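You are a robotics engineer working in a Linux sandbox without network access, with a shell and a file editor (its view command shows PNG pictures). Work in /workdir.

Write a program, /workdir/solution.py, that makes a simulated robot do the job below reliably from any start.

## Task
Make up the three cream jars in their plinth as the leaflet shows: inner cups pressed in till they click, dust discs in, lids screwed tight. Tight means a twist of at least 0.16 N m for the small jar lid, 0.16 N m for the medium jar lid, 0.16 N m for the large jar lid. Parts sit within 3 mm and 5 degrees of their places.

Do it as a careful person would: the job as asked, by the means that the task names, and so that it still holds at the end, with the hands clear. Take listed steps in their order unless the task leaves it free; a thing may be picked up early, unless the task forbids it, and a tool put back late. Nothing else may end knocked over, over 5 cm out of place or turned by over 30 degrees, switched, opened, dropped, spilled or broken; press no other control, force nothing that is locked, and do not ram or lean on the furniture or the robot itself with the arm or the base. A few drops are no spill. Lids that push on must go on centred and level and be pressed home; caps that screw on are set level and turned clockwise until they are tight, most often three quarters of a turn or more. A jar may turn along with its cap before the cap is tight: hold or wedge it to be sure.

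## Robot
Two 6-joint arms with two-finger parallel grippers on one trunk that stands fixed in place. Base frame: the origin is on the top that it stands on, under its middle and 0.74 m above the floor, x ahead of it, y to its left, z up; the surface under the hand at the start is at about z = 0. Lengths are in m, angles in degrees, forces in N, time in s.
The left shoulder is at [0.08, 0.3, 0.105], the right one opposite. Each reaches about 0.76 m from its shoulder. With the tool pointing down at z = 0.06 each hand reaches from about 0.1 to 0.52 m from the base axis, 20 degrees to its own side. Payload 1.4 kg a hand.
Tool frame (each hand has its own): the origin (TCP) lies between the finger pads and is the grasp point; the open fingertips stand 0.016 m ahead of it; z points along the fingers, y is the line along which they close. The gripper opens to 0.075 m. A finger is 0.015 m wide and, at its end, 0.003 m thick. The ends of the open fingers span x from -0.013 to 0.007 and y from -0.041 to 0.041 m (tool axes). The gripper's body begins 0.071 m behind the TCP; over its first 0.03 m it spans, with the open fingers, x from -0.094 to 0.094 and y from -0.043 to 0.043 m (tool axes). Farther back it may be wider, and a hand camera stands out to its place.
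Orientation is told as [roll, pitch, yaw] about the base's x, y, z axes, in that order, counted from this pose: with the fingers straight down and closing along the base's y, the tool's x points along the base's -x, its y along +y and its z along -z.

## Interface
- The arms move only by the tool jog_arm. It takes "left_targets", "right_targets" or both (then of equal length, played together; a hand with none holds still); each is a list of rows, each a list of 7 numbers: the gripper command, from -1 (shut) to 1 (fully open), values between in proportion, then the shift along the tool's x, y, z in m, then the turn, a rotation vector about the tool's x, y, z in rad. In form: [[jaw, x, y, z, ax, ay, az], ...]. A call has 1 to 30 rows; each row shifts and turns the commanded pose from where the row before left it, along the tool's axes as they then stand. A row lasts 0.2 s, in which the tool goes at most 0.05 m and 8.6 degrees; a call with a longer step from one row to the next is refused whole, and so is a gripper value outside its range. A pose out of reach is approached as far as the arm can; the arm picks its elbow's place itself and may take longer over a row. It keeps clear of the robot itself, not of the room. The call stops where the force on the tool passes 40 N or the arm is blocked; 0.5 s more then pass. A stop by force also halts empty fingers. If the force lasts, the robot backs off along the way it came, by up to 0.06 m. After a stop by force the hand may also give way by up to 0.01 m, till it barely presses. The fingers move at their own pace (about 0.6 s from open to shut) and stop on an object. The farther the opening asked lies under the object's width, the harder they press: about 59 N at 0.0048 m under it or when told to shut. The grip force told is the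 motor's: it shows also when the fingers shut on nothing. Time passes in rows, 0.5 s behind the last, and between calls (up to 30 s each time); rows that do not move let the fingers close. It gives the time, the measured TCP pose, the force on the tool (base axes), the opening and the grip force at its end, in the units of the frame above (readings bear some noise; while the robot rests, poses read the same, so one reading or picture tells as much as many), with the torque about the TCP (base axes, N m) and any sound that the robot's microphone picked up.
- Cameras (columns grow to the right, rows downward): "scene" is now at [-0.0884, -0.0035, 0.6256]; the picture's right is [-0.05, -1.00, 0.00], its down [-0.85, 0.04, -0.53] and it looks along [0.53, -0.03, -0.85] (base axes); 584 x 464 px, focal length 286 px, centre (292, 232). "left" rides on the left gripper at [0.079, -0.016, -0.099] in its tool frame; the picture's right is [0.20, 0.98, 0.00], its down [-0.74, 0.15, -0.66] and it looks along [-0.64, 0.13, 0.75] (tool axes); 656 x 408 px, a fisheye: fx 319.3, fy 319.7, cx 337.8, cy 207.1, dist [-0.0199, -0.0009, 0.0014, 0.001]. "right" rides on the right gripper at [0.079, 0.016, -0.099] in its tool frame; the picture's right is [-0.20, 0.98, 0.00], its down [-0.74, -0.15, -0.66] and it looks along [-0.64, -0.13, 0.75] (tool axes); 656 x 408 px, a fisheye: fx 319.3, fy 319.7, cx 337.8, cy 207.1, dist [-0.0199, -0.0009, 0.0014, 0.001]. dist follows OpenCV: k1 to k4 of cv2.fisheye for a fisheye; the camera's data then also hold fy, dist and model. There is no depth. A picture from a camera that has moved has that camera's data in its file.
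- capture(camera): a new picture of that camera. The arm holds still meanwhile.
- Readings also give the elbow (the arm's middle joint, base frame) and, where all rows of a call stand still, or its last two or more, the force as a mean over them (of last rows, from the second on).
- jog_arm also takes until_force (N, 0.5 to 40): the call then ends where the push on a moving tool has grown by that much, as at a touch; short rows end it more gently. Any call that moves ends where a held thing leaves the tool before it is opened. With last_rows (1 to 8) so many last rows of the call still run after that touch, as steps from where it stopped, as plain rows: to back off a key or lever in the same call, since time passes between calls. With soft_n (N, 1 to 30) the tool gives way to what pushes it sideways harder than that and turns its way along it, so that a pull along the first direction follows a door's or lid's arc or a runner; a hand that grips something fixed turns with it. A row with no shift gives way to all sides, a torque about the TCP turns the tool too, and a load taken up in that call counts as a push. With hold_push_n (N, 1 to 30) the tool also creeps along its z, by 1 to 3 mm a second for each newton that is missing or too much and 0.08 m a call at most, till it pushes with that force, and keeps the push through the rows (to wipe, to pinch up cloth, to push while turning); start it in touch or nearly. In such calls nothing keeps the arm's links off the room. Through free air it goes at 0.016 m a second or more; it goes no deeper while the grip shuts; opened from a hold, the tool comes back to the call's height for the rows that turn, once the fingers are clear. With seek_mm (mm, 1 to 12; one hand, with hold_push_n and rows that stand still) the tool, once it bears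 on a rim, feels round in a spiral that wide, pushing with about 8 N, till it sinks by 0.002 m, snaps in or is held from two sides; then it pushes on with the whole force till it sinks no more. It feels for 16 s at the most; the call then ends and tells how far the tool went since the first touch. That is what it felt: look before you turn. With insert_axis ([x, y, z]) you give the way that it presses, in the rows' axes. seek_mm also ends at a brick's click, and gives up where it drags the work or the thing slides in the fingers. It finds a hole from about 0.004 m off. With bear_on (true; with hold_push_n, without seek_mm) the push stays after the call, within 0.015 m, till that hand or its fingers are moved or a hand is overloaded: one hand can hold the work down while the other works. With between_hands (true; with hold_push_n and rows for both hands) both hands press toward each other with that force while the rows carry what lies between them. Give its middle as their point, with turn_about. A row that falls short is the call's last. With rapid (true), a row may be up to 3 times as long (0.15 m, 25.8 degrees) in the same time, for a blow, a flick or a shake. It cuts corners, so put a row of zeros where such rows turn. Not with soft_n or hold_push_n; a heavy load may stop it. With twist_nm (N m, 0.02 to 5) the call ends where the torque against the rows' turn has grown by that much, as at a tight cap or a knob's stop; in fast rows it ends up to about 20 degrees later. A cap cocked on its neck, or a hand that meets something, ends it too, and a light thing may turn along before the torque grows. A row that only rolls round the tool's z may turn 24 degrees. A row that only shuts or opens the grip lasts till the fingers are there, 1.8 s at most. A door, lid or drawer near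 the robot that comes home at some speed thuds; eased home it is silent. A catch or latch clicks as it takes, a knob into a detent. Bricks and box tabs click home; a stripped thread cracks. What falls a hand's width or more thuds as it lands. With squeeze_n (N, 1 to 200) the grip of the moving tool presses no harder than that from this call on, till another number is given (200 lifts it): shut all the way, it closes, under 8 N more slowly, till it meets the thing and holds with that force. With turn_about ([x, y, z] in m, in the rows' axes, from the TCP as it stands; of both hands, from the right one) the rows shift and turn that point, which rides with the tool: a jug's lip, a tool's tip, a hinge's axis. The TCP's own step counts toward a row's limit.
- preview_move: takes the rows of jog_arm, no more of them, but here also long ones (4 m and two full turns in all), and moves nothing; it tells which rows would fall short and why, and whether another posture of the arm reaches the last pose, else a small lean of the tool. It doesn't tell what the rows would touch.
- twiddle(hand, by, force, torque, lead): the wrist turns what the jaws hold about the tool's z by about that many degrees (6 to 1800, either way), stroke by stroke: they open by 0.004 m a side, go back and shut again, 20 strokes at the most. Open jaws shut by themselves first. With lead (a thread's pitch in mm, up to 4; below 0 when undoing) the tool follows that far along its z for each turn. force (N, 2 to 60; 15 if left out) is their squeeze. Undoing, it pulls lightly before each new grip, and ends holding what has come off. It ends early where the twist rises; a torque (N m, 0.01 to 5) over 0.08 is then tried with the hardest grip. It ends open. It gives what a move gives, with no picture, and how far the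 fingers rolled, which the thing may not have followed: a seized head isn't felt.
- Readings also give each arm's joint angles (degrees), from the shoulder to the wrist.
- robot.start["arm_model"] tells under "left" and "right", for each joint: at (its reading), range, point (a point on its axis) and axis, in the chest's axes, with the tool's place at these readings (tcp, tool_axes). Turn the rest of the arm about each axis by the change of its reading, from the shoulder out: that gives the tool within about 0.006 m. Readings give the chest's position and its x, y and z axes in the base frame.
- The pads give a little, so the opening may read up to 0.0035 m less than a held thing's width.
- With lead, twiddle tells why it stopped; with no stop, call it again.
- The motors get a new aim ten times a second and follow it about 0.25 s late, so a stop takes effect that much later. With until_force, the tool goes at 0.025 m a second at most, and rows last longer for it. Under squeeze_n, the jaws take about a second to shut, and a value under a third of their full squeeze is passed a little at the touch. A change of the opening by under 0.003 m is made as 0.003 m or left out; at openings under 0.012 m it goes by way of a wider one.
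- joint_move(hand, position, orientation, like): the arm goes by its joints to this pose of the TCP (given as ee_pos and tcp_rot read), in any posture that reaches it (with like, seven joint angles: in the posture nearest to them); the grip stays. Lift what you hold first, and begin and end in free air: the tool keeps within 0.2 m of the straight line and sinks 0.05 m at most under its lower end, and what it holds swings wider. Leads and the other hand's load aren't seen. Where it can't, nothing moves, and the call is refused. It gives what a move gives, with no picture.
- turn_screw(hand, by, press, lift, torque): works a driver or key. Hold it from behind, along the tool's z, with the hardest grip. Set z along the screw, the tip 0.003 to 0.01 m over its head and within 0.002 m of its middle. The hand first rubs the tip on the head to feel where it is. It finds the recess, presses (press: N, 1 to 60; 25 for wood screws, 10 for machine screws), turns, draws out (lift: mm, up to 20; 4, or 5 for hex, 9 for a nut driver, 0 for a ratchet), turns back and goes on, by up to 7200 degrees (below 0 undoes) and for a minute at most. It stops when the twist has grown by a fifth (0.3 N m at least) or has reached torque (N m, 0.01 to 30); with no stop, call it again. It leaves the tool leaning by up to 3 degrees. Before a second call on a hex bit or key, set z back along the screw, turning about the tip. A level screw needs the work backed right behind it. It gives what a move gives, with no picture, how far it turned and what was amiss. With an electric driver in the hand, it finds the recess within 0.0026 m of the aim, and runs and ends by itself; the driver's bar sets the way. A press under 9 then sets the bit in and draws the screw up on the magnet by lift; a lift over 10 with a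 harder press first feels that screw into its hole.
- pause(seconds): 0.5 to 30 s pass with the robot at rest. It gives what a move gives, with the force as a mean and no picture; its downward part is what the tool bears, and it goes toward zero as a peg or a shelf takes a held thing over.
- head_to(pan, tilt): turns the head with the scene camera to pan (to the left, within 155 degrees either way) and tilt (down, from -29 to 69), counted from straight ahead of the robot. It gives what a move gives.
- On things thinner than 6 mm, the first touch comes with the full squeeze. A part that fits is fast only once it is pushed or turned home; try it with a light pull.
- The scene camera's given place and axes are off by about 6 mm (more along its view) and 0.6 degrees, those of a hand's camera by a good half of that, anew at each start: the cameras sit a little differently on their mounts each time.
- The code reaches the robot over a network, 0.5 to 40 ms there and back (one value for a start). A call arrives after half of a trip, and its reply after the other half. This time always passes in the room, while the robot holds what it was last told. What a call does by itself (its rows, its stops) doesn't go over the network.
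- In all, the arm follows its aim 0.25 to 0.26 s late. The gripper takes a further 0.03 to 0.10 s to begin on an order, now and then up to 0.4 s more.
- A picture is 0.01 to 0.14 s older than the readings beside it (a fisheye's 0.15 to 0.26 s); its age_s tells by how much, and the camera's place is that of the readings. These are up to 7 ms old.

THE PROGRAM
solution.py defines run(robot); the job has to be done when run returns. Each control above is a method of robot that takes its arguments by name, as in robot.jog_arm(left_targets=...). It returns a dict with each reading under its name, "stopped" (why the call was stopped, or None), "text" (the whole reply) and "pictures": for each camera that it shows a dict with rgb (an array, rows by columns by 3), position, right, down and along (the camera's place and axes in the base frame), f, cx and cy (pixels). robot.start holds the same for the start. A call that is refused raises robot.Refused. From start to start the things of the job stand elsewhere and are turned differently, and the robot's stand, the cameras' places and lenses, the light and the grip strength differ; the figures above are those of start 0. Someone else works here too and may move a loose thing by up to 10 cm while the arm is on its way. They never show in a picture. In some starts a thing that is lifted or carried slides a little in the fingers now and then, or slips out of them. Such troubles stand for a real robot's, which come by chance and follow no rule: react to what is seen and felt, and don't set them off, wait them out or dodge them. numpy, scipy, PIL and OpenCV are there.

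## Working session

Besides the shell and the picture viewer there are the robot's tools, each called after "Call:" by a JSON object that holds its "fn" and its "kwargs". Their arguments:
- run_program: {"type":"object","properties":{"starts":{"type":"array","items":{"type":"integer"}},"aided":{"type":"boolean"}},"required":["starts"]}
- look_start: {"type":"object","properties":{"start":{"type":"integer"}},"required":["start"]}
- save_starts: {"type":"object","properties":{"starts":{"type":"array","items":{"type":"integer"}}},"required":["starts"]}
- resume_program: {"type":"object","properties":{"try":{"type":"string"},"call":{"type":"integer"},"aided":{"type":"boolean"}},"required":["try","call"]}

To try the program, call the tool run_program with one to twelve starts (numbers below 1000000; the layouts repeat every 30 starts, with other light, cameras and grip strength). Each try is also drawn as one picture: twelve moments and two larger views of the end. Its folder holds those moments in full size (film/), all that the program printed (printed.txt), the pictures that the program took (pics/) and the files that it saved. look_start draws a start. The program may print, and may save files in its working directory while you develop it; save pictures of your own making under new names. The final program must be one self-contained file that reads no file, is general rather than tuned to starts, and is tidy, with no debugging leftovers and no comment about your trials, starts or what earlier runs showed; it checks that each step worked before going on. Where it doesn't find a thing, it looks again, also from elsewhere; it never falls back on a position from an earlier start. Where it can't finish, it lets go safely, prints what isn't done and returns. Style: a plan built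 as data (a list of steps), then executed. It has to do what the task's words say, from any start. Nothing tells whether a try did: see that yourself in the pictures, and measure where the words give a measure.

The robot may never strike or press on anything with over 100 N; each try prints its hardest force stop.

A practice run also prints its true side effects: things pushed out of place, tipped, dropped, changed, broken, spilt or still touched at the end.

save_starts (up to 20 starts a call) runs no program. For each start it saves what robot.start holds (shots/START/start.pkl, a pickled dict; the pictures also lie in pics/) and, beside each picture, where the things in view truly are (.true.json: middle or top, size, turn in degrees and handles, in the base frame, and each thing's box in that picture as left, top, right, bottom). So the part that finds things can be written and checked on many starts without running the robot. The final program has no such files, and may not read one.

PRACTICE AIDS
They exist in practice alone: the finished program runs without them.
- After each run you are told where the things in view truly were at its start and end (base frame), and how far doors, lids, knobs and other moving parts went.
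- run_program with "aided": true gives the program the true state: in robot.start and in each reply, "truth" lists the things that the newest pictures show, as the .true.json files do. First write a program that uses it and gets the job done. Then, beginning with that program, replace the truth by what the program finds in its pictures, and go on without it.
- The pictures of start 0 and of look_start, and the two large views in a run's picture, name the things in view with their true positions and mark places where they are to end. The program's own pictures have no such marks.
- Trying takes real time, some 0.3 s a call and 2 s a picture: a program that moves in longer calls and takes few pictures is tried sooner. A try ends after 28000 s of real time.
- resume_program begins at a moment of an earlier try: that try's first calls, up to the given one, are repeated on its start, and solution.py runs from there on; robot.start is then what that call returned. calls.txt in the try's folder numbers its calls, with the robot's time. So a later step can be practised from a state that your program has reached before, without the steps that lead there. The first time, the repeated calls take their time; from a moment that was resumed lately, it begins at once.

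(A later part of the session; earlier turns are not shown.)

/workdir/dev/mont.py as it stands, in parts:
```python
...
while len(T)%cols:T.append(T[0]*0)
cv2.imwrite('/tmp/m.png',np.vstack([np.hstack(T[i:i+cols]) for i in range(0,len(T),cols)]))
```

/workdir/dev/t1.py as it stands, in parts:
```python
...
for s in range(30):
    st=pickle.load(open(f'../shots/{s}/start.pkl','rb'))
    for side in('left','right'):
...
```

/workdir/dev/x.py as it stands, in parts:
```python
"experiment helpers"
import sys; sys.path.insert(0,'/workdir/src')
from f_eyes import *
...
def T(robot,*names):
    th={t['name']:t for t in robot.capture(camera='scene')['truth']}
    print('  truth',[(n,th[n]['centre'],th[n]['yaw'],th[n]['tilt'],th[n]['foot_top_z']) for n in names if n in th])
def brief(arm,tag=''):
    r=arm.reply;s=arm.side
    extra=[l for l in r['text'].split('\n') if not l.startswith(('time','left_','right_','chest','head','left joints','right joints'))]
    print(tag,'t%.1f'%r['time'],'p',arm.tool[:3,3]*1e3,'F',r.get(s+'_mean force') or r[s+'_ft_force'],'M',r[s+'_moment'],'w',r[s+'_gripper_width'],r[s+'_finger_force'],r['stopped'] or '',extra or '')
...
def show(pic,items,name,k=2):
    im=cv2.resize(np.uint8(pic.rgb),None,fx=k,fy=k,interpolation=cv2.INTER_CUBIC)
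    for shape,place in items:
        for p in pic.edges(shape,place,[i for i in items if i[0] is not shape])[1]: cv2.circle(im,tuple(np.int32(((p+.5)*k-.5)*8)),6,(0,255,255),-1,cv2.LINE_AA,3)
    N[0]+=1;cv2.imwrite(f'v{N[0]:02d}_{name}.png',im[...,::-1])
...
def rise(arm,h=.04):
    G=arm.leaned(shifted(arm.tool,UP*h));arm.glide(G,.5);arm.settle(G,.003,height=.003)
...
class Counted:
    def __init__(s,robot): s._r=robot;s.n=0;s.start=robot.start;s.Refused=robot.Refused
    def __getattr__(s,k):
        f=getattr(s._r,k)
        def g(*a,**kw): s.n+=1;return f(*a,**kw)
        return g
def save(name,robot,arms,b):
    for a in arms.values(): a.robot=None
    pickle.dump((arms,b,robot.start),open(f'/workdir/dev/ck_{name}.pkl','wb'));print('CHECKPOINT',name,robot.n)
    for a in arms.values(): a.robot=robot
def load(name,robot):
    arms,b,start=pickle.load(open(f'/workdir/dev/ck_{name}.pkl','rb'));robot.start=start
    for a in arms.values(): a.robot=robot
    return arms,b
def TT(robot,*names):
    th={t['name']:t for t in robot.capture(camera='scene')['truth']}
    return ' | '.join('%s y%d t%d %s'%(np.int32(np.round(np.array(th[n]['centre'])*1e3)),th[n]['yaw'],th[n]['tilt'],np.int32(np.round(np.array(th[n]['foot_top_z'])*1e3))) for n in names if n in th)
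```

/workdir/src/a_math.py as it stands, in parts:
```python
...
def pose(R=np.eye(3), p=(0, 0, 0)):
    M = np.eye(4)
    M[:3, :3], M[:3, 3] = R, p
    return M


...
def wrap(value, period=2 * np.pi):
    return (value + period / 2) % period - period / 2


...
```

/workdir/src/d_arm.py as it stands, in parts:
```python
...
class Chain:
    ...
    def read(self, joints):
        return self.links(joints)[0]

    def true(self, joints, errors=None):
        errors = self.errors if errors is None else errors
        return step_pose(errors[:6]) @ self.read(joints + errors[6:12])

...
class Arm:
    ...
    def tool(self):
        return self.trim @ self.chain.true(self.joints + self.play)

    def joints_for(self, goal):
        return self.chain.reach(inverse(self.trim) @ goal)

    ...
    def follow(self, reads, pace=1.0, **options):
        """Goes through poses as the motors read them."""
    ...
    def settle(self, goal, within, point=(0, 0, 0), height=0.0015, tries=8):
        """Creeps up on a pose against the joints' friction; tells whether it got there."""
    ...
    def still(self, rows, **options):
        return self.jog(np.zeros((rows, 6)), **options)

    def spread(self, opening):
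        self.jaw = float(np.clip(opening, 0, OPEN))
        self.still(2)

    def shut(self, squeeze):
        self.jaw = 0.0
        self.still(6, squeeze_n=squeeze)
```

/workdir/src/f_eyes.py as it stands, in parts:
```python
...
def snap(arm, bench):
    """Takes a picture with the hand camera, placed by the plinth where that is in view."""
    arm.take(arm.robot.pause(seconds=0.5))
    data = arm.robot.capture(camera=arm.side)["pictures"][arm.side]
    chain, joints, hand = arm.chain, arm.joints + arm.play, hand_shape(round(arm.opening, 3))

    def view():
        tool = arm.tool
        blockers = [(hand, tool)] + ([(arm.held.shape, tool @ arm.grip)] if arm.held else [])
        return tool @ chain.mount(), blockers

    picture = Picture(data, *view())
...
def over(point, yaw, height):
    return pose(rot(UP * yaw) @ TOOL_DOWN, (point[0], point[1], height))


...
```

```bash
cd /workdir; du -sh runs/009_start9; df -h /workdir | tail -1; rm -rf runs/009_start9/pics; head -c 3000 runs/009_start9/printed.txt > /tmp/p; mv /tmp/p runs/009_start9/printed.txt; sed -n '186,190p' runs/009_start9/calls.txt
python - <<'E'
s=open('/workdir/dev/x.py').read()
s=s.replace("def g(*a,**kw): s.n+=1;return f(*a,**kw)","""def g(*a,**kw):
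            s.n+=1
            if s.n>s.most: raise SystemExit('too many calls')
            return f(*a,**kw)""").replace("def __init__(s,robot): s._r=robot;","def __init__(s,robot,most=400): s.most=most;s._r=robot;")
open('/workdir/dev/x.py','w').write(s)
E
cat > solution.py <<'E'
import sys; sys.path.insert(0,'/workdir/dev')
from x import *
def run(robot):
    robot=Counted(robot,150)
    arms,b=load('lid1',robot);a=arms['right']
    jar,cup,disc,lid=[b.parts[k,1] for k in SHAPES]
    axis=jar.pose[:3,3];total=0
    def spun(M,t): return pose(p=axis)@pose(rot(UP*t))@pose(p=-axis)@M
    def yaw(): return np.arctan2(-a.tool[0,1],a.tool[1,1])
    for stroke in range(4):
        print('stroke',a.joints/DEG)
        for i in range(8):
            if a.joints[5]>80*DEG: break
            t0=a.tool;rs=[a.chain.read(a.joints_for(spun(t0,-k*5*DEG))) for k in range(1,7)];y=yaw()
            a.follow(rs,hold_push_n=8,twist_nm=.3);total+=wrap(y-yaw())
            print('  %.0f q6 %.0f'%(total/DEG,a.joints[5]/DEG),(a.tool[:3,3]-axis)*1e3,a.reply['right_ft_force'],a.reply['right_moment'],a.reply['stopped'] or '',TT(robot,lid.name,jar.name,'jar plinth'))
            if a.reply['stopped']: break
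        if a.reply['stopped']: break
        z=a.tool[2,3];a.spread(.064);a.still(2);brief(a,'open');H=over(axis,yaw(),z);a.settle(H,.001);brief(a,'centred')
        a.follow([a.chain.read(a.joints_for(spun(H,k*7*DEG))) for k in range(1,26)]);brief(a,'back');a.settle(spun(H,175*DEG),.0008);a.shut(35);brief(a,'regrip')
    save('lid2',robot,arms,b)
    for i in range(3): a.still(4);brief(a,'hold')
    a.spread(.07);a.still(3);rise(a);show(snap(a,b),[],'lidhome');print(TT(robot,lid.name,jar.name,'jar plinth'))
E
```

```text
4.4G	runs/009_start9
/dev/vda        252G  6.5G   75G   8% /
186 206.4 s jog_arm
187 207.1 s jog_arm
188 208.7 s jog_arm
189 209.8 s jog_arm
190 209.8 s capture
```

Call:
{"fn": "resume_program", "kwargs": {"try": "009_start9", "call": 188, "aided": true}}

```text
start 9: the program ran to its end; ended at 306 s after 92 calls; force stops 0; side effects: none; picture: runs/010_start9/film.png
truly, at the start (base frame, m): small outer jar middle [0.362, 0.247, 0.027], turned -7.0 degrees; small dust disc middle [0.15, -0.148, 0.008], turned 4.0 degrees; medium outer jar middle [0.438, -0.032, 0.03], turned 111.0 degrees; medium dust disc middle [0.435, -0.16, 0.016], turned -167.0 degrees; large outer jar middle [0.275, 0.287, 0.03], turned -36.0 degrees; large dust disc middle [0.424, -0.234, 0.016], turned 27.0 degrees; small inner cup middle [0.251, 0.011, 0.025], turned -149.0 degrees; small jar lid middle [0.269, -0.4, 0.018], turned 165.0 degrees; medium inner cup middle [0.072, -0.146, 0.02], turned 126.0 degrees; medium jar lid middle [0.32, -0.311, 0.021], turned -84.0 degrees; large inner cup middle [0.169, -0.008, 0.021], turned -106.0 degrees; large jar lid middle [0.35, -0.407, 0.018], turned -81.0 degrees; teal t-shirt middle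 [0.447, 0.468, 0.044], its own corners (two of the hem, then the upper outer ends) [[0.353, 0.459, 0.004], [0.457, 0.487, 0.002], [0.366, 0.339, 0.012], [0.378, 0.527, 0.001]], the middle of its top edge [0.557, 0.435, 0.004], 12% lying open; jar plinth middle [0.343, -0.055, 0.02], turned -90.0 degrees; kit board middle [0.345, -0.055, 0.004], turned -90.0 degrees; cream jar leaflet middle [0.615, -0.082, 0.133], turned -91.0 degrees
truly, at the end (base frame, m): small outer jar middle [0.362, 0.247, 0.027], turned -7.0 degrees; small dust disc middle [0.15, -0.148, 0.008], turned 4.0 degrees; medium outer jar middle [0.348, -0.047, 0.044], turned -179.0 degrees; large outer jar middle [0.275, 0.288, 0.03], turned -36.0 degrees; large dust disc middle [0.424, -0.234, 0.016], turned 27.0 degrees; small inner cup middle [0.251, 0.011, 0.025], turned -149.0 degrees; small jar lid middle [0.269, -0.4, 0.018], turned 165.0 degrees; medium jar lid middle [0.348, -0.047, 0.069], turned 151.0 degrees; large inner cup middle [0.169, -0.008, 0.021], turned -106.0 degrees; large jar lid middle [0.35, -0.407, 0.018], turned -81.0 degrees; jar plinth middle [0.343, -0.055, 0.02], turned -90.0 degrees; kit board middle [0.345, -0.055, 0.004], turned -90.0 degrees; cream jar leaflet middle [0.615, -0.082, 0.133], turned -91.0 degrees; teal t-shirt middle [0.447, 0.468, 0.044], its own corners (two of the hem, then the upper outer ends) [[0.353, 0.459, 0.004], [0.457, 0.487, 0.002], [0.366, 0.339, 0.012], [0.378, 0.527, 0.001]], the middle of its top edge [0.557, 0.435, 0.004], 12% lying open
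4 57.6] [-1.7, -1.1, 5.6] [-0.16, 0.13, 0.07]  [347 -47  72] y35 t2 [58 85] | [348 -47  44] y179 t2 [22 67] | [343 -55  20] y-90 t0 [ 8 32]
  326 q6 -26 [-3.1  0.6 56.7] [0.2, -1.4, 7.8] [0.03, 0.21, 0.09]  [347 -47  71] y5 t2 [58 85] | [348 -47  44] y179 t2 [22 66] | [343 -55  20] y-90 t0 [ 8 32]
  355 q6 0 [-3.9  2.  56.3] [-0.3, -1.2, 9.0] [0.1, 0.19, 0.09]  [347 -47  71] y-25 t1 [58 84] | [348 -47  44] y179 t1 [22 66] | [343 -55  20] y-90 t0 [ 8 32]
  385 q6 27 [-3.8  3.7 56. ] [1.8, 0.0, 12.1] [0.21, 0.0, 0.06]  [348 -46  70] y-55 t1 [58 83] | [348 -47  44] y179 t1 [22 65] | [343 -55  20] y-90 t0 [ 8 32]
  415 q6 55 [-3.2  5.1 56.2] [0.6, -0.6, 9.8] [0.11, -0.26, 0.04]  [348 -46  70] y-84 t1 [57 84] | [348 -46  44] y179 t1 [22 66] | [343 -55  20] y-90 t0 [ 8 32]
  445 q6 84 [-1.6  6.  56. ] [-0.8, -1.8, 9.0] [0.04, -0.16, 0.0]  [349 -46  70] y-114 t2 [57 84] | [349 -46  44] y180 t2 [22 67] | [343 -55  20] y-90 t0 [ 8 32]
open t270.5 p [346.2 -42.9  80.2] F [-1.84, -1.62, -0.75] M [0.03, -0.01, 0.01] w 0.064 0.0  
centred t276.3 p [349.  -47.9  77.7] F [4.0, 2.9, 0.9] M [-0.08, 0.01, 0.02] w 0.064 0.1  
back t282.1 p [348.9 -49.   77.8] F [4.4, 4.2, 2.1] M [0.01, 0.04, 0.04] w 0.064 0.0  
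regrip t290.2 p [349.5 -47.1  81.5] F [1.27, 1.56, 0.7] M [-0.07, 0.1, -0.02] w 0.0486 32.0  
stroke [ 47.6  26.3  81.8  70.9  90.  -79.5]
  474 q6 -51 [-1.6 -0.7 58.4] [-2.2, -0.6, 6.5] [-0.13, 0.27, 0.07]  [347 -47  70] y-143 t1 [57 83] | [348 -47  44] y179 t1 [22 66] | [343 -55  20] y-90 t0 [ 8 32]
  504 q6 -24 [-2.5  0.2 57.5] [-3.1, -3.8, 8.0] [0.06, 0.2, 0.08]  [347 -47  70] y-173 t1 [57 83] | [348 -47  44] y179 t1 [22 66] | [343 -55  20] y-90 t0 [ 8 32]
  532 q6 2 [-2.7  0.8 57. ] [-1.4, -1.7, 8.9] [0.05, 0.21, 0.27]  [348 -47  69] y159 t1 [56 82] | [348 -47  44] y179 t1 [22 65] | [343 -55  20] y-90 t0 [ 8 32]
  543 q6 11 [-4.1  0.5 58.7] [-0.2, 0.5, -0.4] [0.02, 0.06, 0.01] stopped in row 5 (right hand): the torque grew by the amount asked; the commanded pose is now the measured one [348 -47  70] y151 t0 [57 82] | [348 -47  44] y-179 t0 [23 66] | [343 -55  20] y-90 t0 [ 8 32]
CHECKPOINT lid2 83
hold t298.2 p [344.5 -46.9  81.2] F [0.47, -0.07, 0.12] M [0.02, 0.07, 0.04] w 0.0486 31.3  
hold t299.5 p [344.5 -46.9  81.1] F [0.22, 0.19, 0.06] M [0.05, 0.08, -0.01] w 0.0486 31.2  
hold t300.8 p [344.5 -46.9  81. ] F [0.16, 0.04, 0.0] M [0.02, 0.02, 0.03] w 0.0486 32.0  
[348 -47  69] y151 t0 [57 82] | [348 -47  44] y-179 t0 [22 65] | [343 -55  20] y-90 t0 [ 8 32]
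```

```bash
cd /workdir/dev; cat > m2.py <<'E'
import sys,pickle,json;sys.path.insert(0,'/workdir/src')
from f_eyes import *
T=[]
for s in range(30):
    st=pickle.load(open(f'../shots/{s}/start.pkl','rb'));rgb=st['pictures']['scene']['rgb']
    th={t['name']:t for t in json.load(open(f'../shots/{s}/pics/000_scene.true.json'))['things']}
    for n,t in th.items():
        if ('disc' in n or 'cup' in n) and t['foot_top_z'][0]<.004 and ('disc' in n or s%3==0 or t['tilt']>40):
            b=t['box'];im=cv2.resize(cv2.getRectSubPix(rgb,(40,40),((b[0]+b[2])/2,(b[1]+b[3])/2)),None,fx=3.2,fy=3.2,interpolation=cv2.INTER_CUBIC)
            cv2.putText(im,f'{s} {n[0]}{n.split()[2][0]}',(2,12),0,.4,(255,0,0),1);T.append(im)
T=T[:60];T+=[T[0]*0]*(-len(T)%12)
cv2.imwrite('/tmp/m.png',np.vstack([np.hstack(T[i:i+12]) for i in range(0,len(T),12)])[...,::-1])
E
python m2.py
```

```text
(no output)
```

View /tmp/m.png

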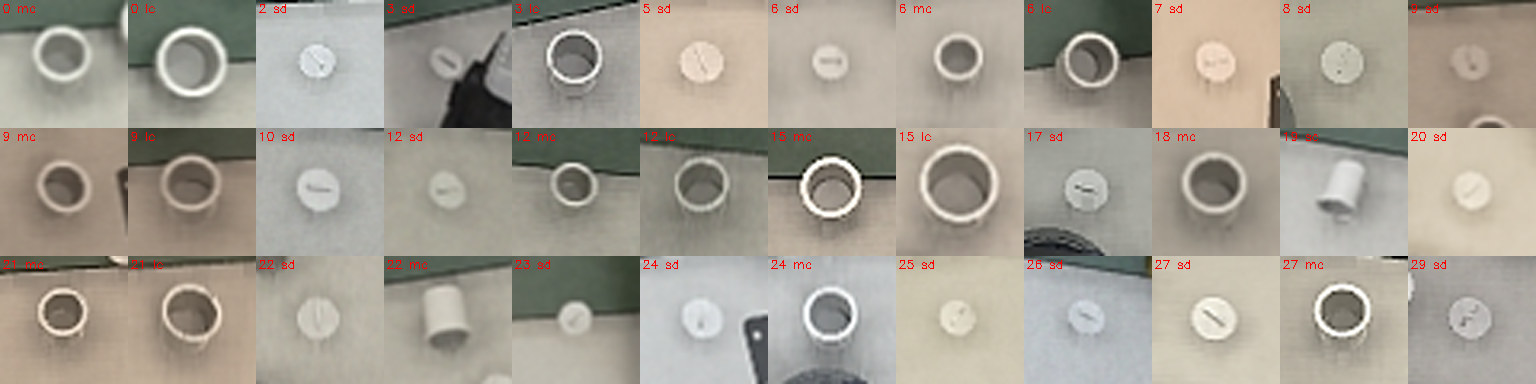

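```bash
cd /workdir; ls; wc -l src/*.py dev/*.py; cat src/a_math.py src/b_shapes.py
```

```text
dev
ov.py
ov2.py
pics
runs
shots
solution.py
src
start0
   89 src/a_math.py
  231 src/b_shapes.py
  170 src/c_vision.py
  204 src/d_arm.py
   86 src/e_bench.py
  132 src/f_eyes.py
   17 dev/ba.py
   24 dev/c1.py
   47 dev/c2.py
   62 dev/dims.py
   24 dev/f1.py
   13 dev/f2.py
   14 dev/f3.py
   97 dev/fit0.py
   28 dev/fit1.py
   18 dev/g1.py
   58 dev/g2.py
   28 dev/k1.py
   37 dev/k2.py
   33 dev/kin.py
   53 dev/lib0.py
   17 dev/m1.py
   12 dev/m2.py
    9 dev/mont.py
   13 dev/t1.py
   14 dev/t2.py
   13 dev/v1.py
   15 dev/v2.py
  112 dev/x.py
 1670 total
"""Makes up three cream jars in their plinth, in the leaflet's order: jars, cups, discs, lids.

All places are told in a room frame that is tied to the plinth. Each arm is calibrated against the
plinth with its hand camera, and each part is found by fitting its edges to the pictures.
"""
import functools
import itertools
from dataclasses import dataclass

import cv2
import numpy as np
from scipy.optimize import least_squares
from scipy.spatial import ConvexHull

# ---------------------------------------------------------------- poses

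DEG = np.pi / 180
X_AXIS, Y_AXIS, UP = np.eye(3)
TOOL_DOWN = np.diag([-1.0, 1.0, -1.0])


def rot(vector):
    return cv2.Rodrigues(np.asarray(vector, float))[0]


def rotvec(R):
    axis = np.array([R[2, 1] - R[1, 2], R[0, 2] - R[2, 0], R[1, 0] - R[0, 1]]) / 2
    sine, cosine = np.linalg.norm(axis), (np.trace(R) - 1) / 2
    if sine < 1e-6:
        return axis if cosine > 0 else cv2.Rodrigues(np.array(R))[0].ravel()
    return axis / sine * np.arctan2(sine, cosine)


def pose(R=np.eye(3), p=(0, 0, 0)):
    M = np.eye(4)
    M[:3, :3], M[:3, 3] = R, p
    return M


def inverse(M):
    return pose(M[:3, :3].T, -M[:3, :3].T @ M[:3, 3])


def carry(M, points):
    return np.asarray(points) @ M[:3, :3].T + M[:3, 3]


def step_pose(step):
    """The pose of a shift and a rotation vector."""
    return pose(rot(step[3:]), step[:3])


def pose_step(M):
    return np.r_[M[:3, 3], rotvec(M[:3, :3])]


def shifted(M, shift):
    return pose(M[:3, :3], M[:3, 3] + shift)


def unit(v):
    v = np.asarray(v, float)
    return v / (np.linalg.norm(v, axis=-1, keepdims=True) + 1e-12)


def dot(a, b):
    return (a * b).sum(-1)


def angle(a, b):
    return np.arccos(np.clip(dot(unit(a), unit(b)), -1, 1))


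def swing(a, b):
    """The least rotation that takes direction a to direction b."""
    return rot(unit(np.cross(a, b)) * angle(a, b))


def heading(yaw):
    return np.array([np.cos(yaw), np.sin(yaw), 0.0])


def wrap(value, period=2 * np.pi):
    return (value + period / 2) % period - period / 2


def between(A, B, share):
    turn = rotvec(A[:3, :3].T @ B[:3, :3])
    return pose(A[:3, :3] @ rot(turn * share), A[:3, 3] + (B[:3, 3] - A[:3, 3]) * share)
from a_math import *
# ---------------------------------------------------------------- shapes

# Colour keys: which of a picture's three channels rises on stepping onto a face across its edge.
LIGHT, PINK, GOLD = np.eye(3)
DARK, ANY, UNSEEN = -LIGHT, np.zeros(3), np.full(3, np.nan)
CHANNELS = np.array([[0.33, 0.34, 0.33], [1.0, -1.0, 0.0], [0.5, 0.25, -0.75]], np.float32)


class Ring:
    """A solid ring or cylinder about the z axis."""

    def __init__(self, inner, outer, low, high):
        self.inner, self.outer, self.low, self.high = inner, outer, low, high

    def cuts(self, points, eye, margin):
        """Whether the solid, grown by margin, stands between each point and the eye."""
        ray = eye - points
        rise = np.where(np.abs(ray[:, 2]) < 1e-9, 1e-9, ray[:, 2])
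        ends = (np.array([[self.low - margin], [self.high + margin]]) - points[:, 2]) / rise
        first, last = ends.min(0).clip(0, 1), ends.max(0).clip(0, 1)
        start, ray = points[:, :2], ray[:, :2]
        nearest = np.clip(-dot(start, ray) / (dot(ray, ray) + 1e-12), first, last)
        radius = [np.linalg.norm(start + t[:, None] * ray, axis=1) for t in (nearest, first, last)]
        return ((last > first) & (radius[0] < self.outer + margin)
                & (np.maximum(radius[1], radius[2]) > self.inner - margin))

    def gap(self, points):
        """About how far each point lies outside the solid."""
        radius, z = np.hypot(points[:, 0], points[:, 1]), points[:, 2]
        return np.max([radius - self.outer, z - self.high, self.low - z], axis=0)

    def corners(self):
        turn = np.arange(24) * 15 * DEG
        return np.array([[self.outer * np.cos(a), self.outer * np.sin(a), z]
                         for a in turn for z in (self.low, self.high)])


class Hull:
    """A convex solid."""

    def __init__(self, vertices):
        self.vertices = np.array(vertices, float)
        self.planes = np.unique(ConvexHull(self.vertices).equations.round(7), axis=0)

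    def cuts(self, points, eye, margin):
        depth = points @ self.planes[:, :3].T + self.planes[:, 3] - margin
        rate = (eye - points) @ self.planes[:, :3].T
        rate = np.where(np.abs(rate) < 1e-12, 1e-12, rate)
        first = np.where(rate < 0, -depth / rate, 0).max(1).clip(0, None)
        last = np.where(rate > 0, -depth / rate, 1).min(1).clip(None, 1)
        return last > first

    def gap(self, points):
        return (points @ self.planes[:, :3].T + self.planes[:, 3]).max(1)

    def corners(self):
        return self.vertices


def box(xs, ys, zs):
    return Hull(list(itertools.product(xs, ys, zs)))


def block(half_x, half_y, low, high):
    return box((-half_x, half_x), (-half_y, half_y), (low, high))


def edge(points, tangents, face, other, outline, crease=UNSEEN, fillet=0.0):
    """Samples of an edge between two faces, as rows.

    outline is the colour key where just one of the faces shows, crease the key for stepping onto
    the first face where both show."""
    n = len(points)
    columns = [points, tangents, face, other, outline, crease]
    return np.hstack([np.broadcast_to(c, (n, 3)) for c in columns] + [np.full((n, 1), fillet)])


def line(a, b, face, other, outline, crease=UNSEEN, fillet=0.0, count=10):
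    a, b = np.array(a, float), np.array(b, float)
    share = (np.arange(count) + 0.7) / (count + 0.4)
    return edge(a + (b - a) * share[:, None], unit(b - a), face, other, outline, crease, fillet)


def circle(radius, z, face, wall, outline, crease=UNSEEN, count=56):
    """The edge between a flat face and a wall that looks outward (1) or inward (-1)."""
    turn = (np.arange(count) + 0.5) * 2 * np.pi / count
    radial = np.c_[np.cos(turn), np.sin(turn), np.zeros(count)]
    return edge(radial * radius + UP * z, np.cross(UP, radial), face, wall * radial, outline, crease)


def square(middle, half, face, wall, outline, crease=UNSEEN, fillet=0.0, counts=(10, 10)):
    """The same as circle, for a rectangle."""
    rows = []
    for (out, along), sign in itertools.product(((0, 1), (1, 0)), (1, -1)):
        normal, span = sign * np.eye(3)[out], np.eye(3)[along] * half[along]
        centre = np.array(middle) + normal * half[out]
        rows.append(line(centre - span, centre + span, face, wall * normal, outline, crease, fillet,
                         counts[along]))
    return np.vstack(rows)


def posts(half, low, high, outline, crease=UNSEEN, fillet=0.0, count=8):
    """The four upright edges of a block."""
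    return np.vstack([line((a * half[0], b * half[1], low), (a * half[0], b * half[1], high),
                           a * X_AXIS, b * Y_AXIS, outline, crease, fillet, count)
                      for a, b in itertools.product((1, -1), repeat=2)])


class Shape:
    """A thing's solids, its edges and its round walls (radius, low, high, colour key)."""

    def __init__(self, solids, edges, walls=()):
        self.solids, self.edges, self.walls = solids, np.vstack(edges), walls
        self.corners = np.vstack([solid.corners() for solid in solids])
        self.middle = (self.corners.min(0) + self.corners.max(0)) / 2
        self.extent = np.linalg.norm(self.corners - self.middle, axis=1).max()

    def gap(self, points):
        return np.min([solid.gap(points) for solid in self.solids], axis=0)

    def hides(self, points, eye, margin):
        return np.any([solid.cuts(points, eye, margin) for solid in self.solids], axis=0)

    def contour(self, eye):
        """Edge points, their outward directions, colour keys and visibility, as seen from eye."""
        rows = [self.edges]
        for (radius, low, high, key), side in itertools.product(self.walls, (1, -1)):
            spread = np.arccos(min(1.0, radius / (np.hypot(*eye[:2]) + 1e-9)))
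            radial = heading(np.arctan2(eye[1], eye[0]) + side * spread)
            toward = side * np.cross(radial, UP)
            rows.append(line(radius * radial + UP * low, radius * radial + UP * high,
                             radial + toward, radial - toward, key, count=8))
        rows = np.vstack(rows)
        points, tangents, face, other, outline, crease = np.split(rows[:, :18], 6, axis=1)
        sight = unit(eye - points)
        facing = np.c_[dot(face, sight), dot(other, sight)]
        both = facing.min(1) > 0
        outward = unit(np.cross(tangents, sight))
        outward *= np.sign(dot(outward, np.where(both[:, None], other - face, other + face)))[:, None]
        keys = np.where(both[:, None], crease, outline)
        points = points + outward * rows[:, 18:]
        seen = (facing.max(1) > 0.03) & ~np.isnan(keys[:, 0]) & ~self.hides(points, eye, -0.0003)
        return points, outward, np.nan_to_num(keys), seen


def jar_shape(half, height):
    shoulder, neck, bore, fillet = height - 0.0088, half - 0.0037, half - 0.007, 0.0015
    core = (half - fillet, half - fillet)
    edges = [square((0, 0, shoulder - fillet), core, UP, 1, PINK, fillet=fillet),
             square((0, 0, fillet), core, -UP, 1, PINK, fillet=fillet),
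             posts(core, fillet, shoulder - fillet, PINK, fillet=fillet),
             circle(neck, height, UP, 1, PINK), circle(bore, height, UP, -1, LIGHT, LIGHT)]
    solids = [block(half - fillet / 2, half - fillet / 2, fillet / 2, shoulder - fillet / 2),
              Ring(bore, neck, shoulder - fillet, height)]
    return Shape(solids, edges)


def cup_shape(half, height):
    flange, body, bore, lip, foot = half - 0.0046, half - 0.0071, half - 0.009, 0.0015, 0.002
    edges = [circle(flange, height, UP, 1, ANY, ANY), circle(bore, height, UP, -1, LIGHT, LIGHT),
             circle(body, foot, -UP, 1, ANY, ANY)]
    solids = [Ring(bore, body, foot, height - lip), Ring(bore, flange, height - lip, height),
              Ring(0, bore, 0, foot)]
    return Shape(solids, edges, [(body, foot, height - lip, ANY)])


def disc_shape(half, height):
    radius, plug, deck, plate, tab = half - 0.005, half - 0.0105, 0.0077, 0.0015, (0.00855, 0.00125)
    edges = [circle(radius, deck, UP, 1, LIGHT, LIGHT, count=72),
             square((0, 0, height), tab, UP, 1, ANY, ANY, counts=(8, 1)),
             square((0, 0, deck), tab, -UP, 1, ANY, counts=(8, 1)),
             posts(tab, deck, height, ANY, count=3)]
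    solids = [Ring(0, plug, 0, deck - plate), Ring(0, radius, deck - plate, deck), block(*tab, deck, height)]
    return Shape(solids, edges)


def lid_shape(half, height):
    bore = half - 0.002
    edges = [circle(half, height - 0.0003, UP, 1, GOLD, ANY), circle(half, 0, -UP, 1, GOLD),
             circle(bore, 0, -UP, -1, ANY, ANY)]
    solids = [Ring(bore, half, 0, height), Ring(0, half, height - 0.002, height)]
    return Shape(solids, edges, [(half, 0, height, GOLD)])


# A finger's sections from its tip back: z, near x, far x, inner and outer y beyond the half opening.
FINGER = np.array([[15.5, 6.8, -5.0, 0.15, 2.75], [-11.3, 6.8, -28.2, 0.9, 7.5], [-44, 7, -58, 3.1, 21.1]]) / 1000
TIP = FINGER[0, 0]


@functools.cache
def hand_shape(opening):
    solids, edges = [box((-0.09, 0.012), (-0.06, 0.06), (-0.1, -0.066))], []
    for side in (1, -1):
        rings = np.array([[(x, side * (opening / 2 + y), z)
                           for x, y in ((close, inner), (close, outer), (far, outer), (far, inner))]
                          for z, close, far, inner, outer in FINGER])
        solids.append(Hull(np.vstack([rings[2], rings[2] + (0, side * 0.003, -0.025)])))
        for level, (end, root) in enumerate(zip(rings, rings[1:])):
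            across, along = end + root - np.roll(end + root, 1, 0), end - root + np.roll(end - root, 1, 0)
            faces = side * unit(np.cross(across, along))
            solids.append(Hull(np.vstack([end, root])))
            edges += [line(end[k], root[k], faces[k], faces[(k + 1) % 4], DARK, count=12) for k in (0, 1, 3)]
            if level == 0:
                edges += [line(end[k - 1], end[k], UP, faces[k], DARK, count=3) for k in (0, 1)]
    return Shape(solids, edges)


# The plinth's frame lies in the middle of its top.
PLINTH_HALF, PLINTH_TOP, POCKET_DEPTH = (0.044, 0.128), 0.032, 0.0092
POCKETS = [(0.005, 0.084, 0.0217), (0.005, 0.008, 0.0257), (0.005, -0.076, 0.0297)]
BOARD_HALF, BOARD_TOP, BOARD_SHIFT = (0.14, 0.335), 0.008, 0.002


def plinth_shape():
    """A floor's edge is hollow, so its key is the other way round."""
    wide, long = PLINTH_HALF
    edges = [square((0, 0, 0), PLINTH_HALF, UP, 1, DARK, LIGHT, counts=(10, 30))]
    spans, done = [], long
    for x, y, half in POCKETS:
        edges += [square((x, y, 0), (half, half), UP, -1, DARK, LIGHT),
                  square((x, y, -POCKET_DEPTH), (half, half), UP, -1, UNSEEN, DARK)]
        spans += [((-wide, wide), (y + half, done)), ((-wide, x - half), (y - half, y + half)),
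                  ((x + half, wide), (y - half, y + half))]
        done = y - half
    spans.append(((-wide, wide), (-long, done)))
    heights = (BOARD_TOP - PLINTH_TOP, 0)
    return Shape([box(xs, ys, heights) for xs, ys in spans], edges)


PLINTH = plinth_shape()
```

```bash
cd /workdir; cat src/c_vision.py
```

```text
from b_shapes import *
# ---------------------------------------------------------------- pictures and edge fitting

EDGE_BIAS = 0.25     # pixels by which an edge is seen toward its bright side
EDGE_NOISE = 0.7     # pixels; generous, since neighbouring samples err alike
PAD = 64


def camera_pose(data):
    left, _, right = np.linalg.svd(np.array([data["right"], data["down"], data["along"]]).T)
    return pose(left @ right, data["position"])


class Lens:
    def __init__(self, data):
        self.focal = np.array([data["f"], data.get("fy", data["f"])])
        self.centre = np.array([data["cx"], data["cy"]])
        self.dist = data.get("dist")
        self.size = np.array(data["rgb"].shape[1::-1])

    def project(self, points):
        if self.dist is None:
            return points[..., :2] / np.maximum(points[..., 2:], 1e-6) * self.focal + self.centre
        off = np.linalg.norm(points[..., :2], axis=-1, keepdims=True) + 1e-12
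        theta = np.arctan2(off, points[..., 2:])
        bent = theta * np.polyval([*self.dist[::-1], 1], theta ** 2)
        return points[..., :2] / off * bent * self.focal + self.centre

    def covers(self, pixels, margin=4):
        inside = ((pixels > margin) & (pixels < self.size - 1 - margin)).all(-1)
        if self.dist is None:
            return inside
        return inside & (np.linalg.norm((pixels - self.centre) / self.focal, axis=-1) < 0.98)


@dataclass
class Fit:
    pose: np.ndarray      # in the room
    info: np.ndarray      # inverse covariance of a step in the thing's own axes, by its edges alone
    support: float        # share of the edges in view that the picture bears out
    view: float           # share of the edges facing the camera that are in view
    count: int            # edge samples borne out


class Picture(Lens):
    """A picture with its camera's pose in the room and the things known to stand in the way."""

    def __init__(self, data, camera, blockers=()):
        super().__init__(data)
        self.camera, self.blockers = camera, list(blockers)
        self.rgb = np.float32(data["rgb"])
        self.channels = self.rgb @ CHANNELS.T
        grain = self.channels - cv2.blur(self.channels, (3, 3))
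        self.faint = 1.5 + 2.0 * np.median(np.abs(grain[::3, ::3]), axis=(0, 1))
        self.slopes = {}

    def pixels(self, points):
        return self.project(carry(inverse(self.camera), points))

    def hidden(self, points, blockers=(), margin=0.0012):
        found = np.zeros(len(points), bool)
        rays = unit(points - self.camera[:3, 3])
        for shape, place in [*self.blockers, *blockers]:
            toward = carry(place, shape.middle) - self.camera[:3, 3]
            close = toward @ toward - (rays @ toward) ** 2 < (shape.extent + margin) ** 2
            if close.any():
                back = inverse(place)
                found[close] |= shape.hides(carry(back, points[close]), carry(back, self.camera[:3, 3]), margin)
        return found

    def edges(self, shape, place, blockers=()):
        """A shape's edge samples in view: points, pixels, normals, keys, and their share of all."""
        points, outward, keys, seen = shape.contour(carry(inverse(place), self.camera[:3, 3]))
        points, outward, keys = points[seen], outward[seen], keys[seen]
        there = carry(place, points)
        pixels = self.pixels(there)
        tangents = np.cross(outward @ place[:3, :3].T, there - self.camera[:3, 3])
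        along = unit(self.pixels(there + 1e-3 * tangents) - pixels)
        normals = np.c_[-along[:, 1], along[:, 0]]
        normals *= np.sign(dot(normals, self.pixels(carry(place, points + 1e-4 * outward)) - pixels))[:, None]
        keep = self.covers(pixels) & ~self.hidden(there, blockers)
        return points[keep], pixels[keep], normals[keep], keys[keep], keep.sum() / max(len(keep), 1)

    def measure(self, pixels, normals, keys, reach):
        """How far along each normal the likeliest edge lies, and how clear it is (0 to 1)."""
        steps = np.arange(-reach - 1.5, reach + 1.6, 0.5)
        across = pixels[:, None] + steps[None, :, None] * normals[:, None]
        along = np.c_[-normals[:, 1], normals[:, 0]][:, None]
        profile = sum(cv2.remap(self.channels, np.float32(across + k * along), None, cv2.INTER_LINEAR,
                                borderMode=cv2.BORDER_REPLICATE) for k in (-1.2, 0, 1.2)) / 3
        rise, steps = (profile[:, :-2] - profile[:, 2:]) / self.faint, steps[1:-1]
        keyed = np.abs(keys).sum(1, keepdims=True) > 0
        strength = np.where(keyed, dot(rise, keys[:, None]).clip(0), np.linalg.norm(rise * [1, 0.5, 0.5], axis=2))
        peaks = np.zeros_like(strength)
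        middle = strength[:, 2:-2]
        peaks[:, 2:-2] = middle * ((middle >= strength[:, 1:-3]) & (middle >= strength[:, 3:-1]))
        best = np.argmax(peaks / (peaks + 4) * np.exp(-0.5 * (steps / reach) ** 2), 1).clip(2, len(steps) - 3)
        rows, near = np.arange(len(best)), np.arange(-2, 3)
        weights = (strength[rows[:, None], best[:, None] + near] - 0.4 * strength[rows, best, None]).clip(1e-9)
        offsets = steps[best] + 0.5 * (weights @ near) / weights.sum(1)
        offsets += EDGE_BIAS * np.tanh(rise[rows, best, 0] / 3)
        return offsets, ((peaks[rows, best] - 0.7) / 1.5).clip(0, 1)

    def fit(self, shape, place, prior, blockers=(), reaches=(4, 3, 2, 1.5)):
        """Moves a shape onto its edges. prior(pose) gives misfits in standard deviations."""
        result = Fit(place, np.zeros((6, 6)), 0.0, 0.0, 0)
        for reach in reaches:
            points, pixels, normals, keys, view = self.edges(shape, place, blockers)
            if len(points) < 8:
                return Fit(place, np.zeros((6, 6)), 0.0, view, 0)
            offsets, clear = self.measure(pixels, normals, keys, reach)
            moved = self.pixels(carry(place, points + 1e-5 * np.eye(3)[:, None]))
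            pull = dot(moved - pixels, normals).T / 1e-5
            slope = np.c_[pull, np.cross(points, pull)]
            misfit = prior(place)
            bias = np.stack([prior(place @ step_pose(1e-5 * e)) - misfit for e in np.eye(6)], 1) / 1e-5
            step = np.zeros(6)
            for width in (reach, reach / 2, reach / 3, reach / 3):
                weights = clear / (1 + ((offsets - slope @ step) / width) ** 2) / EDGE_NOISE ** 2
                info = slope.T @ (weights[:, None] * slope)
                step = np.linalg.solve(info + bias.T @ bias + np.eye(6),
                                       slope.T @ (weights * offsets) - bias.T @ misfit)
            place = place @ step_pose(step)
            borne = clear * np.exp(-0.5 * ((offsets - slope @ step) / 0.7) ** 2)
            result = Fit(place, info, float(borne.mean()), view, int(borne.sum()))
        return result

    def slope(self, blur):
        if blur not in self.slopes:
            soft = cv2.GaussianBlur(self.channels, (0, 0), blur) * blur / self.faint
            planes = [np.pad(np.gradient(soft, axis=a), ((PAD, PAD), (PAD, PAD), (0, 0))) for a in (1, 0)]
            self.slopes[blur] = [np.ascontiguousarray(p.transpose(2, 0, 1), np.float32) for p in planes]
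        return self.slopes[blur]

    def search(self, shape, places, reach, blockers=(), keep=3):
        """Slides each guess across the picture by up to reach (m); gives the best few poses."""
        found = []
        for place in places:
            _, pixels, normals, keys, _ = self.edges(shape, place, blockers)
            if len(pixels) < 8:
                continue
            sight = place[:3, 3] - self.camera[:3, 3]
            span = int(min(PAD - 2, reach * self.focal[0] / np.linalg.norm(sight) + 1))
            stride = 1 if span < 10 else 2
            slope_x, slope_y = self.slope(0.8 * stride)
            shifts = np.mgrid[-span:span + 1:stride, -span:span + 1:stride].reshape(2, -1).T
            column, row = (np.round(pixels).astype(int) + PAD).T
            index = np.ravel_multi_index((np.abs(keys).argmax(1), row, column), slope_x.shape)
            index = index[:, None] + shifts @ [1, slope_x.shape[2]]
            x, y, nx, ny = slope_x.take(index), slope_y.take(index), *np.float32(normals.T[:, :, None])
            sign = np.float32(keys.sum(1, keepdims=True))
            rise = -(x * nx + y * ny)
            rise = (np.where(sign == 0, np.abs(rise), rise * sign) - np.abs(x * ny - y * nx)).clip(0)
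            scores = (rise / (rise + 1.5)).sum(0) / (len(pixels) + 10)
            side = unit(np.cross(sight, self.camera[:3, 1]))
            ways = np.array([side, unit(np.cross(sight, side))])
            rates = (self.pixels(place[:3, 3] + 1e-4 * ways) - self.pixels(place[:3, 3])) / 1e-4
            found.append((scores.max(), shifted(place, np.linalg.solve(rates.T, shifts[scores.argmax()]) @ ways)))
        return [place for _, place in sorted(found, key=lambda item: -item[0])[:keep]]

    def find(self, shape, places, reach, prior, blockers=(), keep=3):
        fits = [self.fit(shape, place, prior(place), blockers)
                for place in self.search(shape, places, reach, blockers, keep)]
        return max(fits, key=lambda fit: fit.support, default=Fit(places[0], np.zeros((6, 6)), 0.0, 0.0, 0))


def near(place, shift, turn):
    """A prior: about this pose, within shift (m) and turn (rad) along its own axes."""
    back, spread = inverse(place), np.r_[np.broadcast_to(shift, 3), np.broadcast_to(turn, 3)]
    return lambda other: pose_step(back @ other) / spread
```

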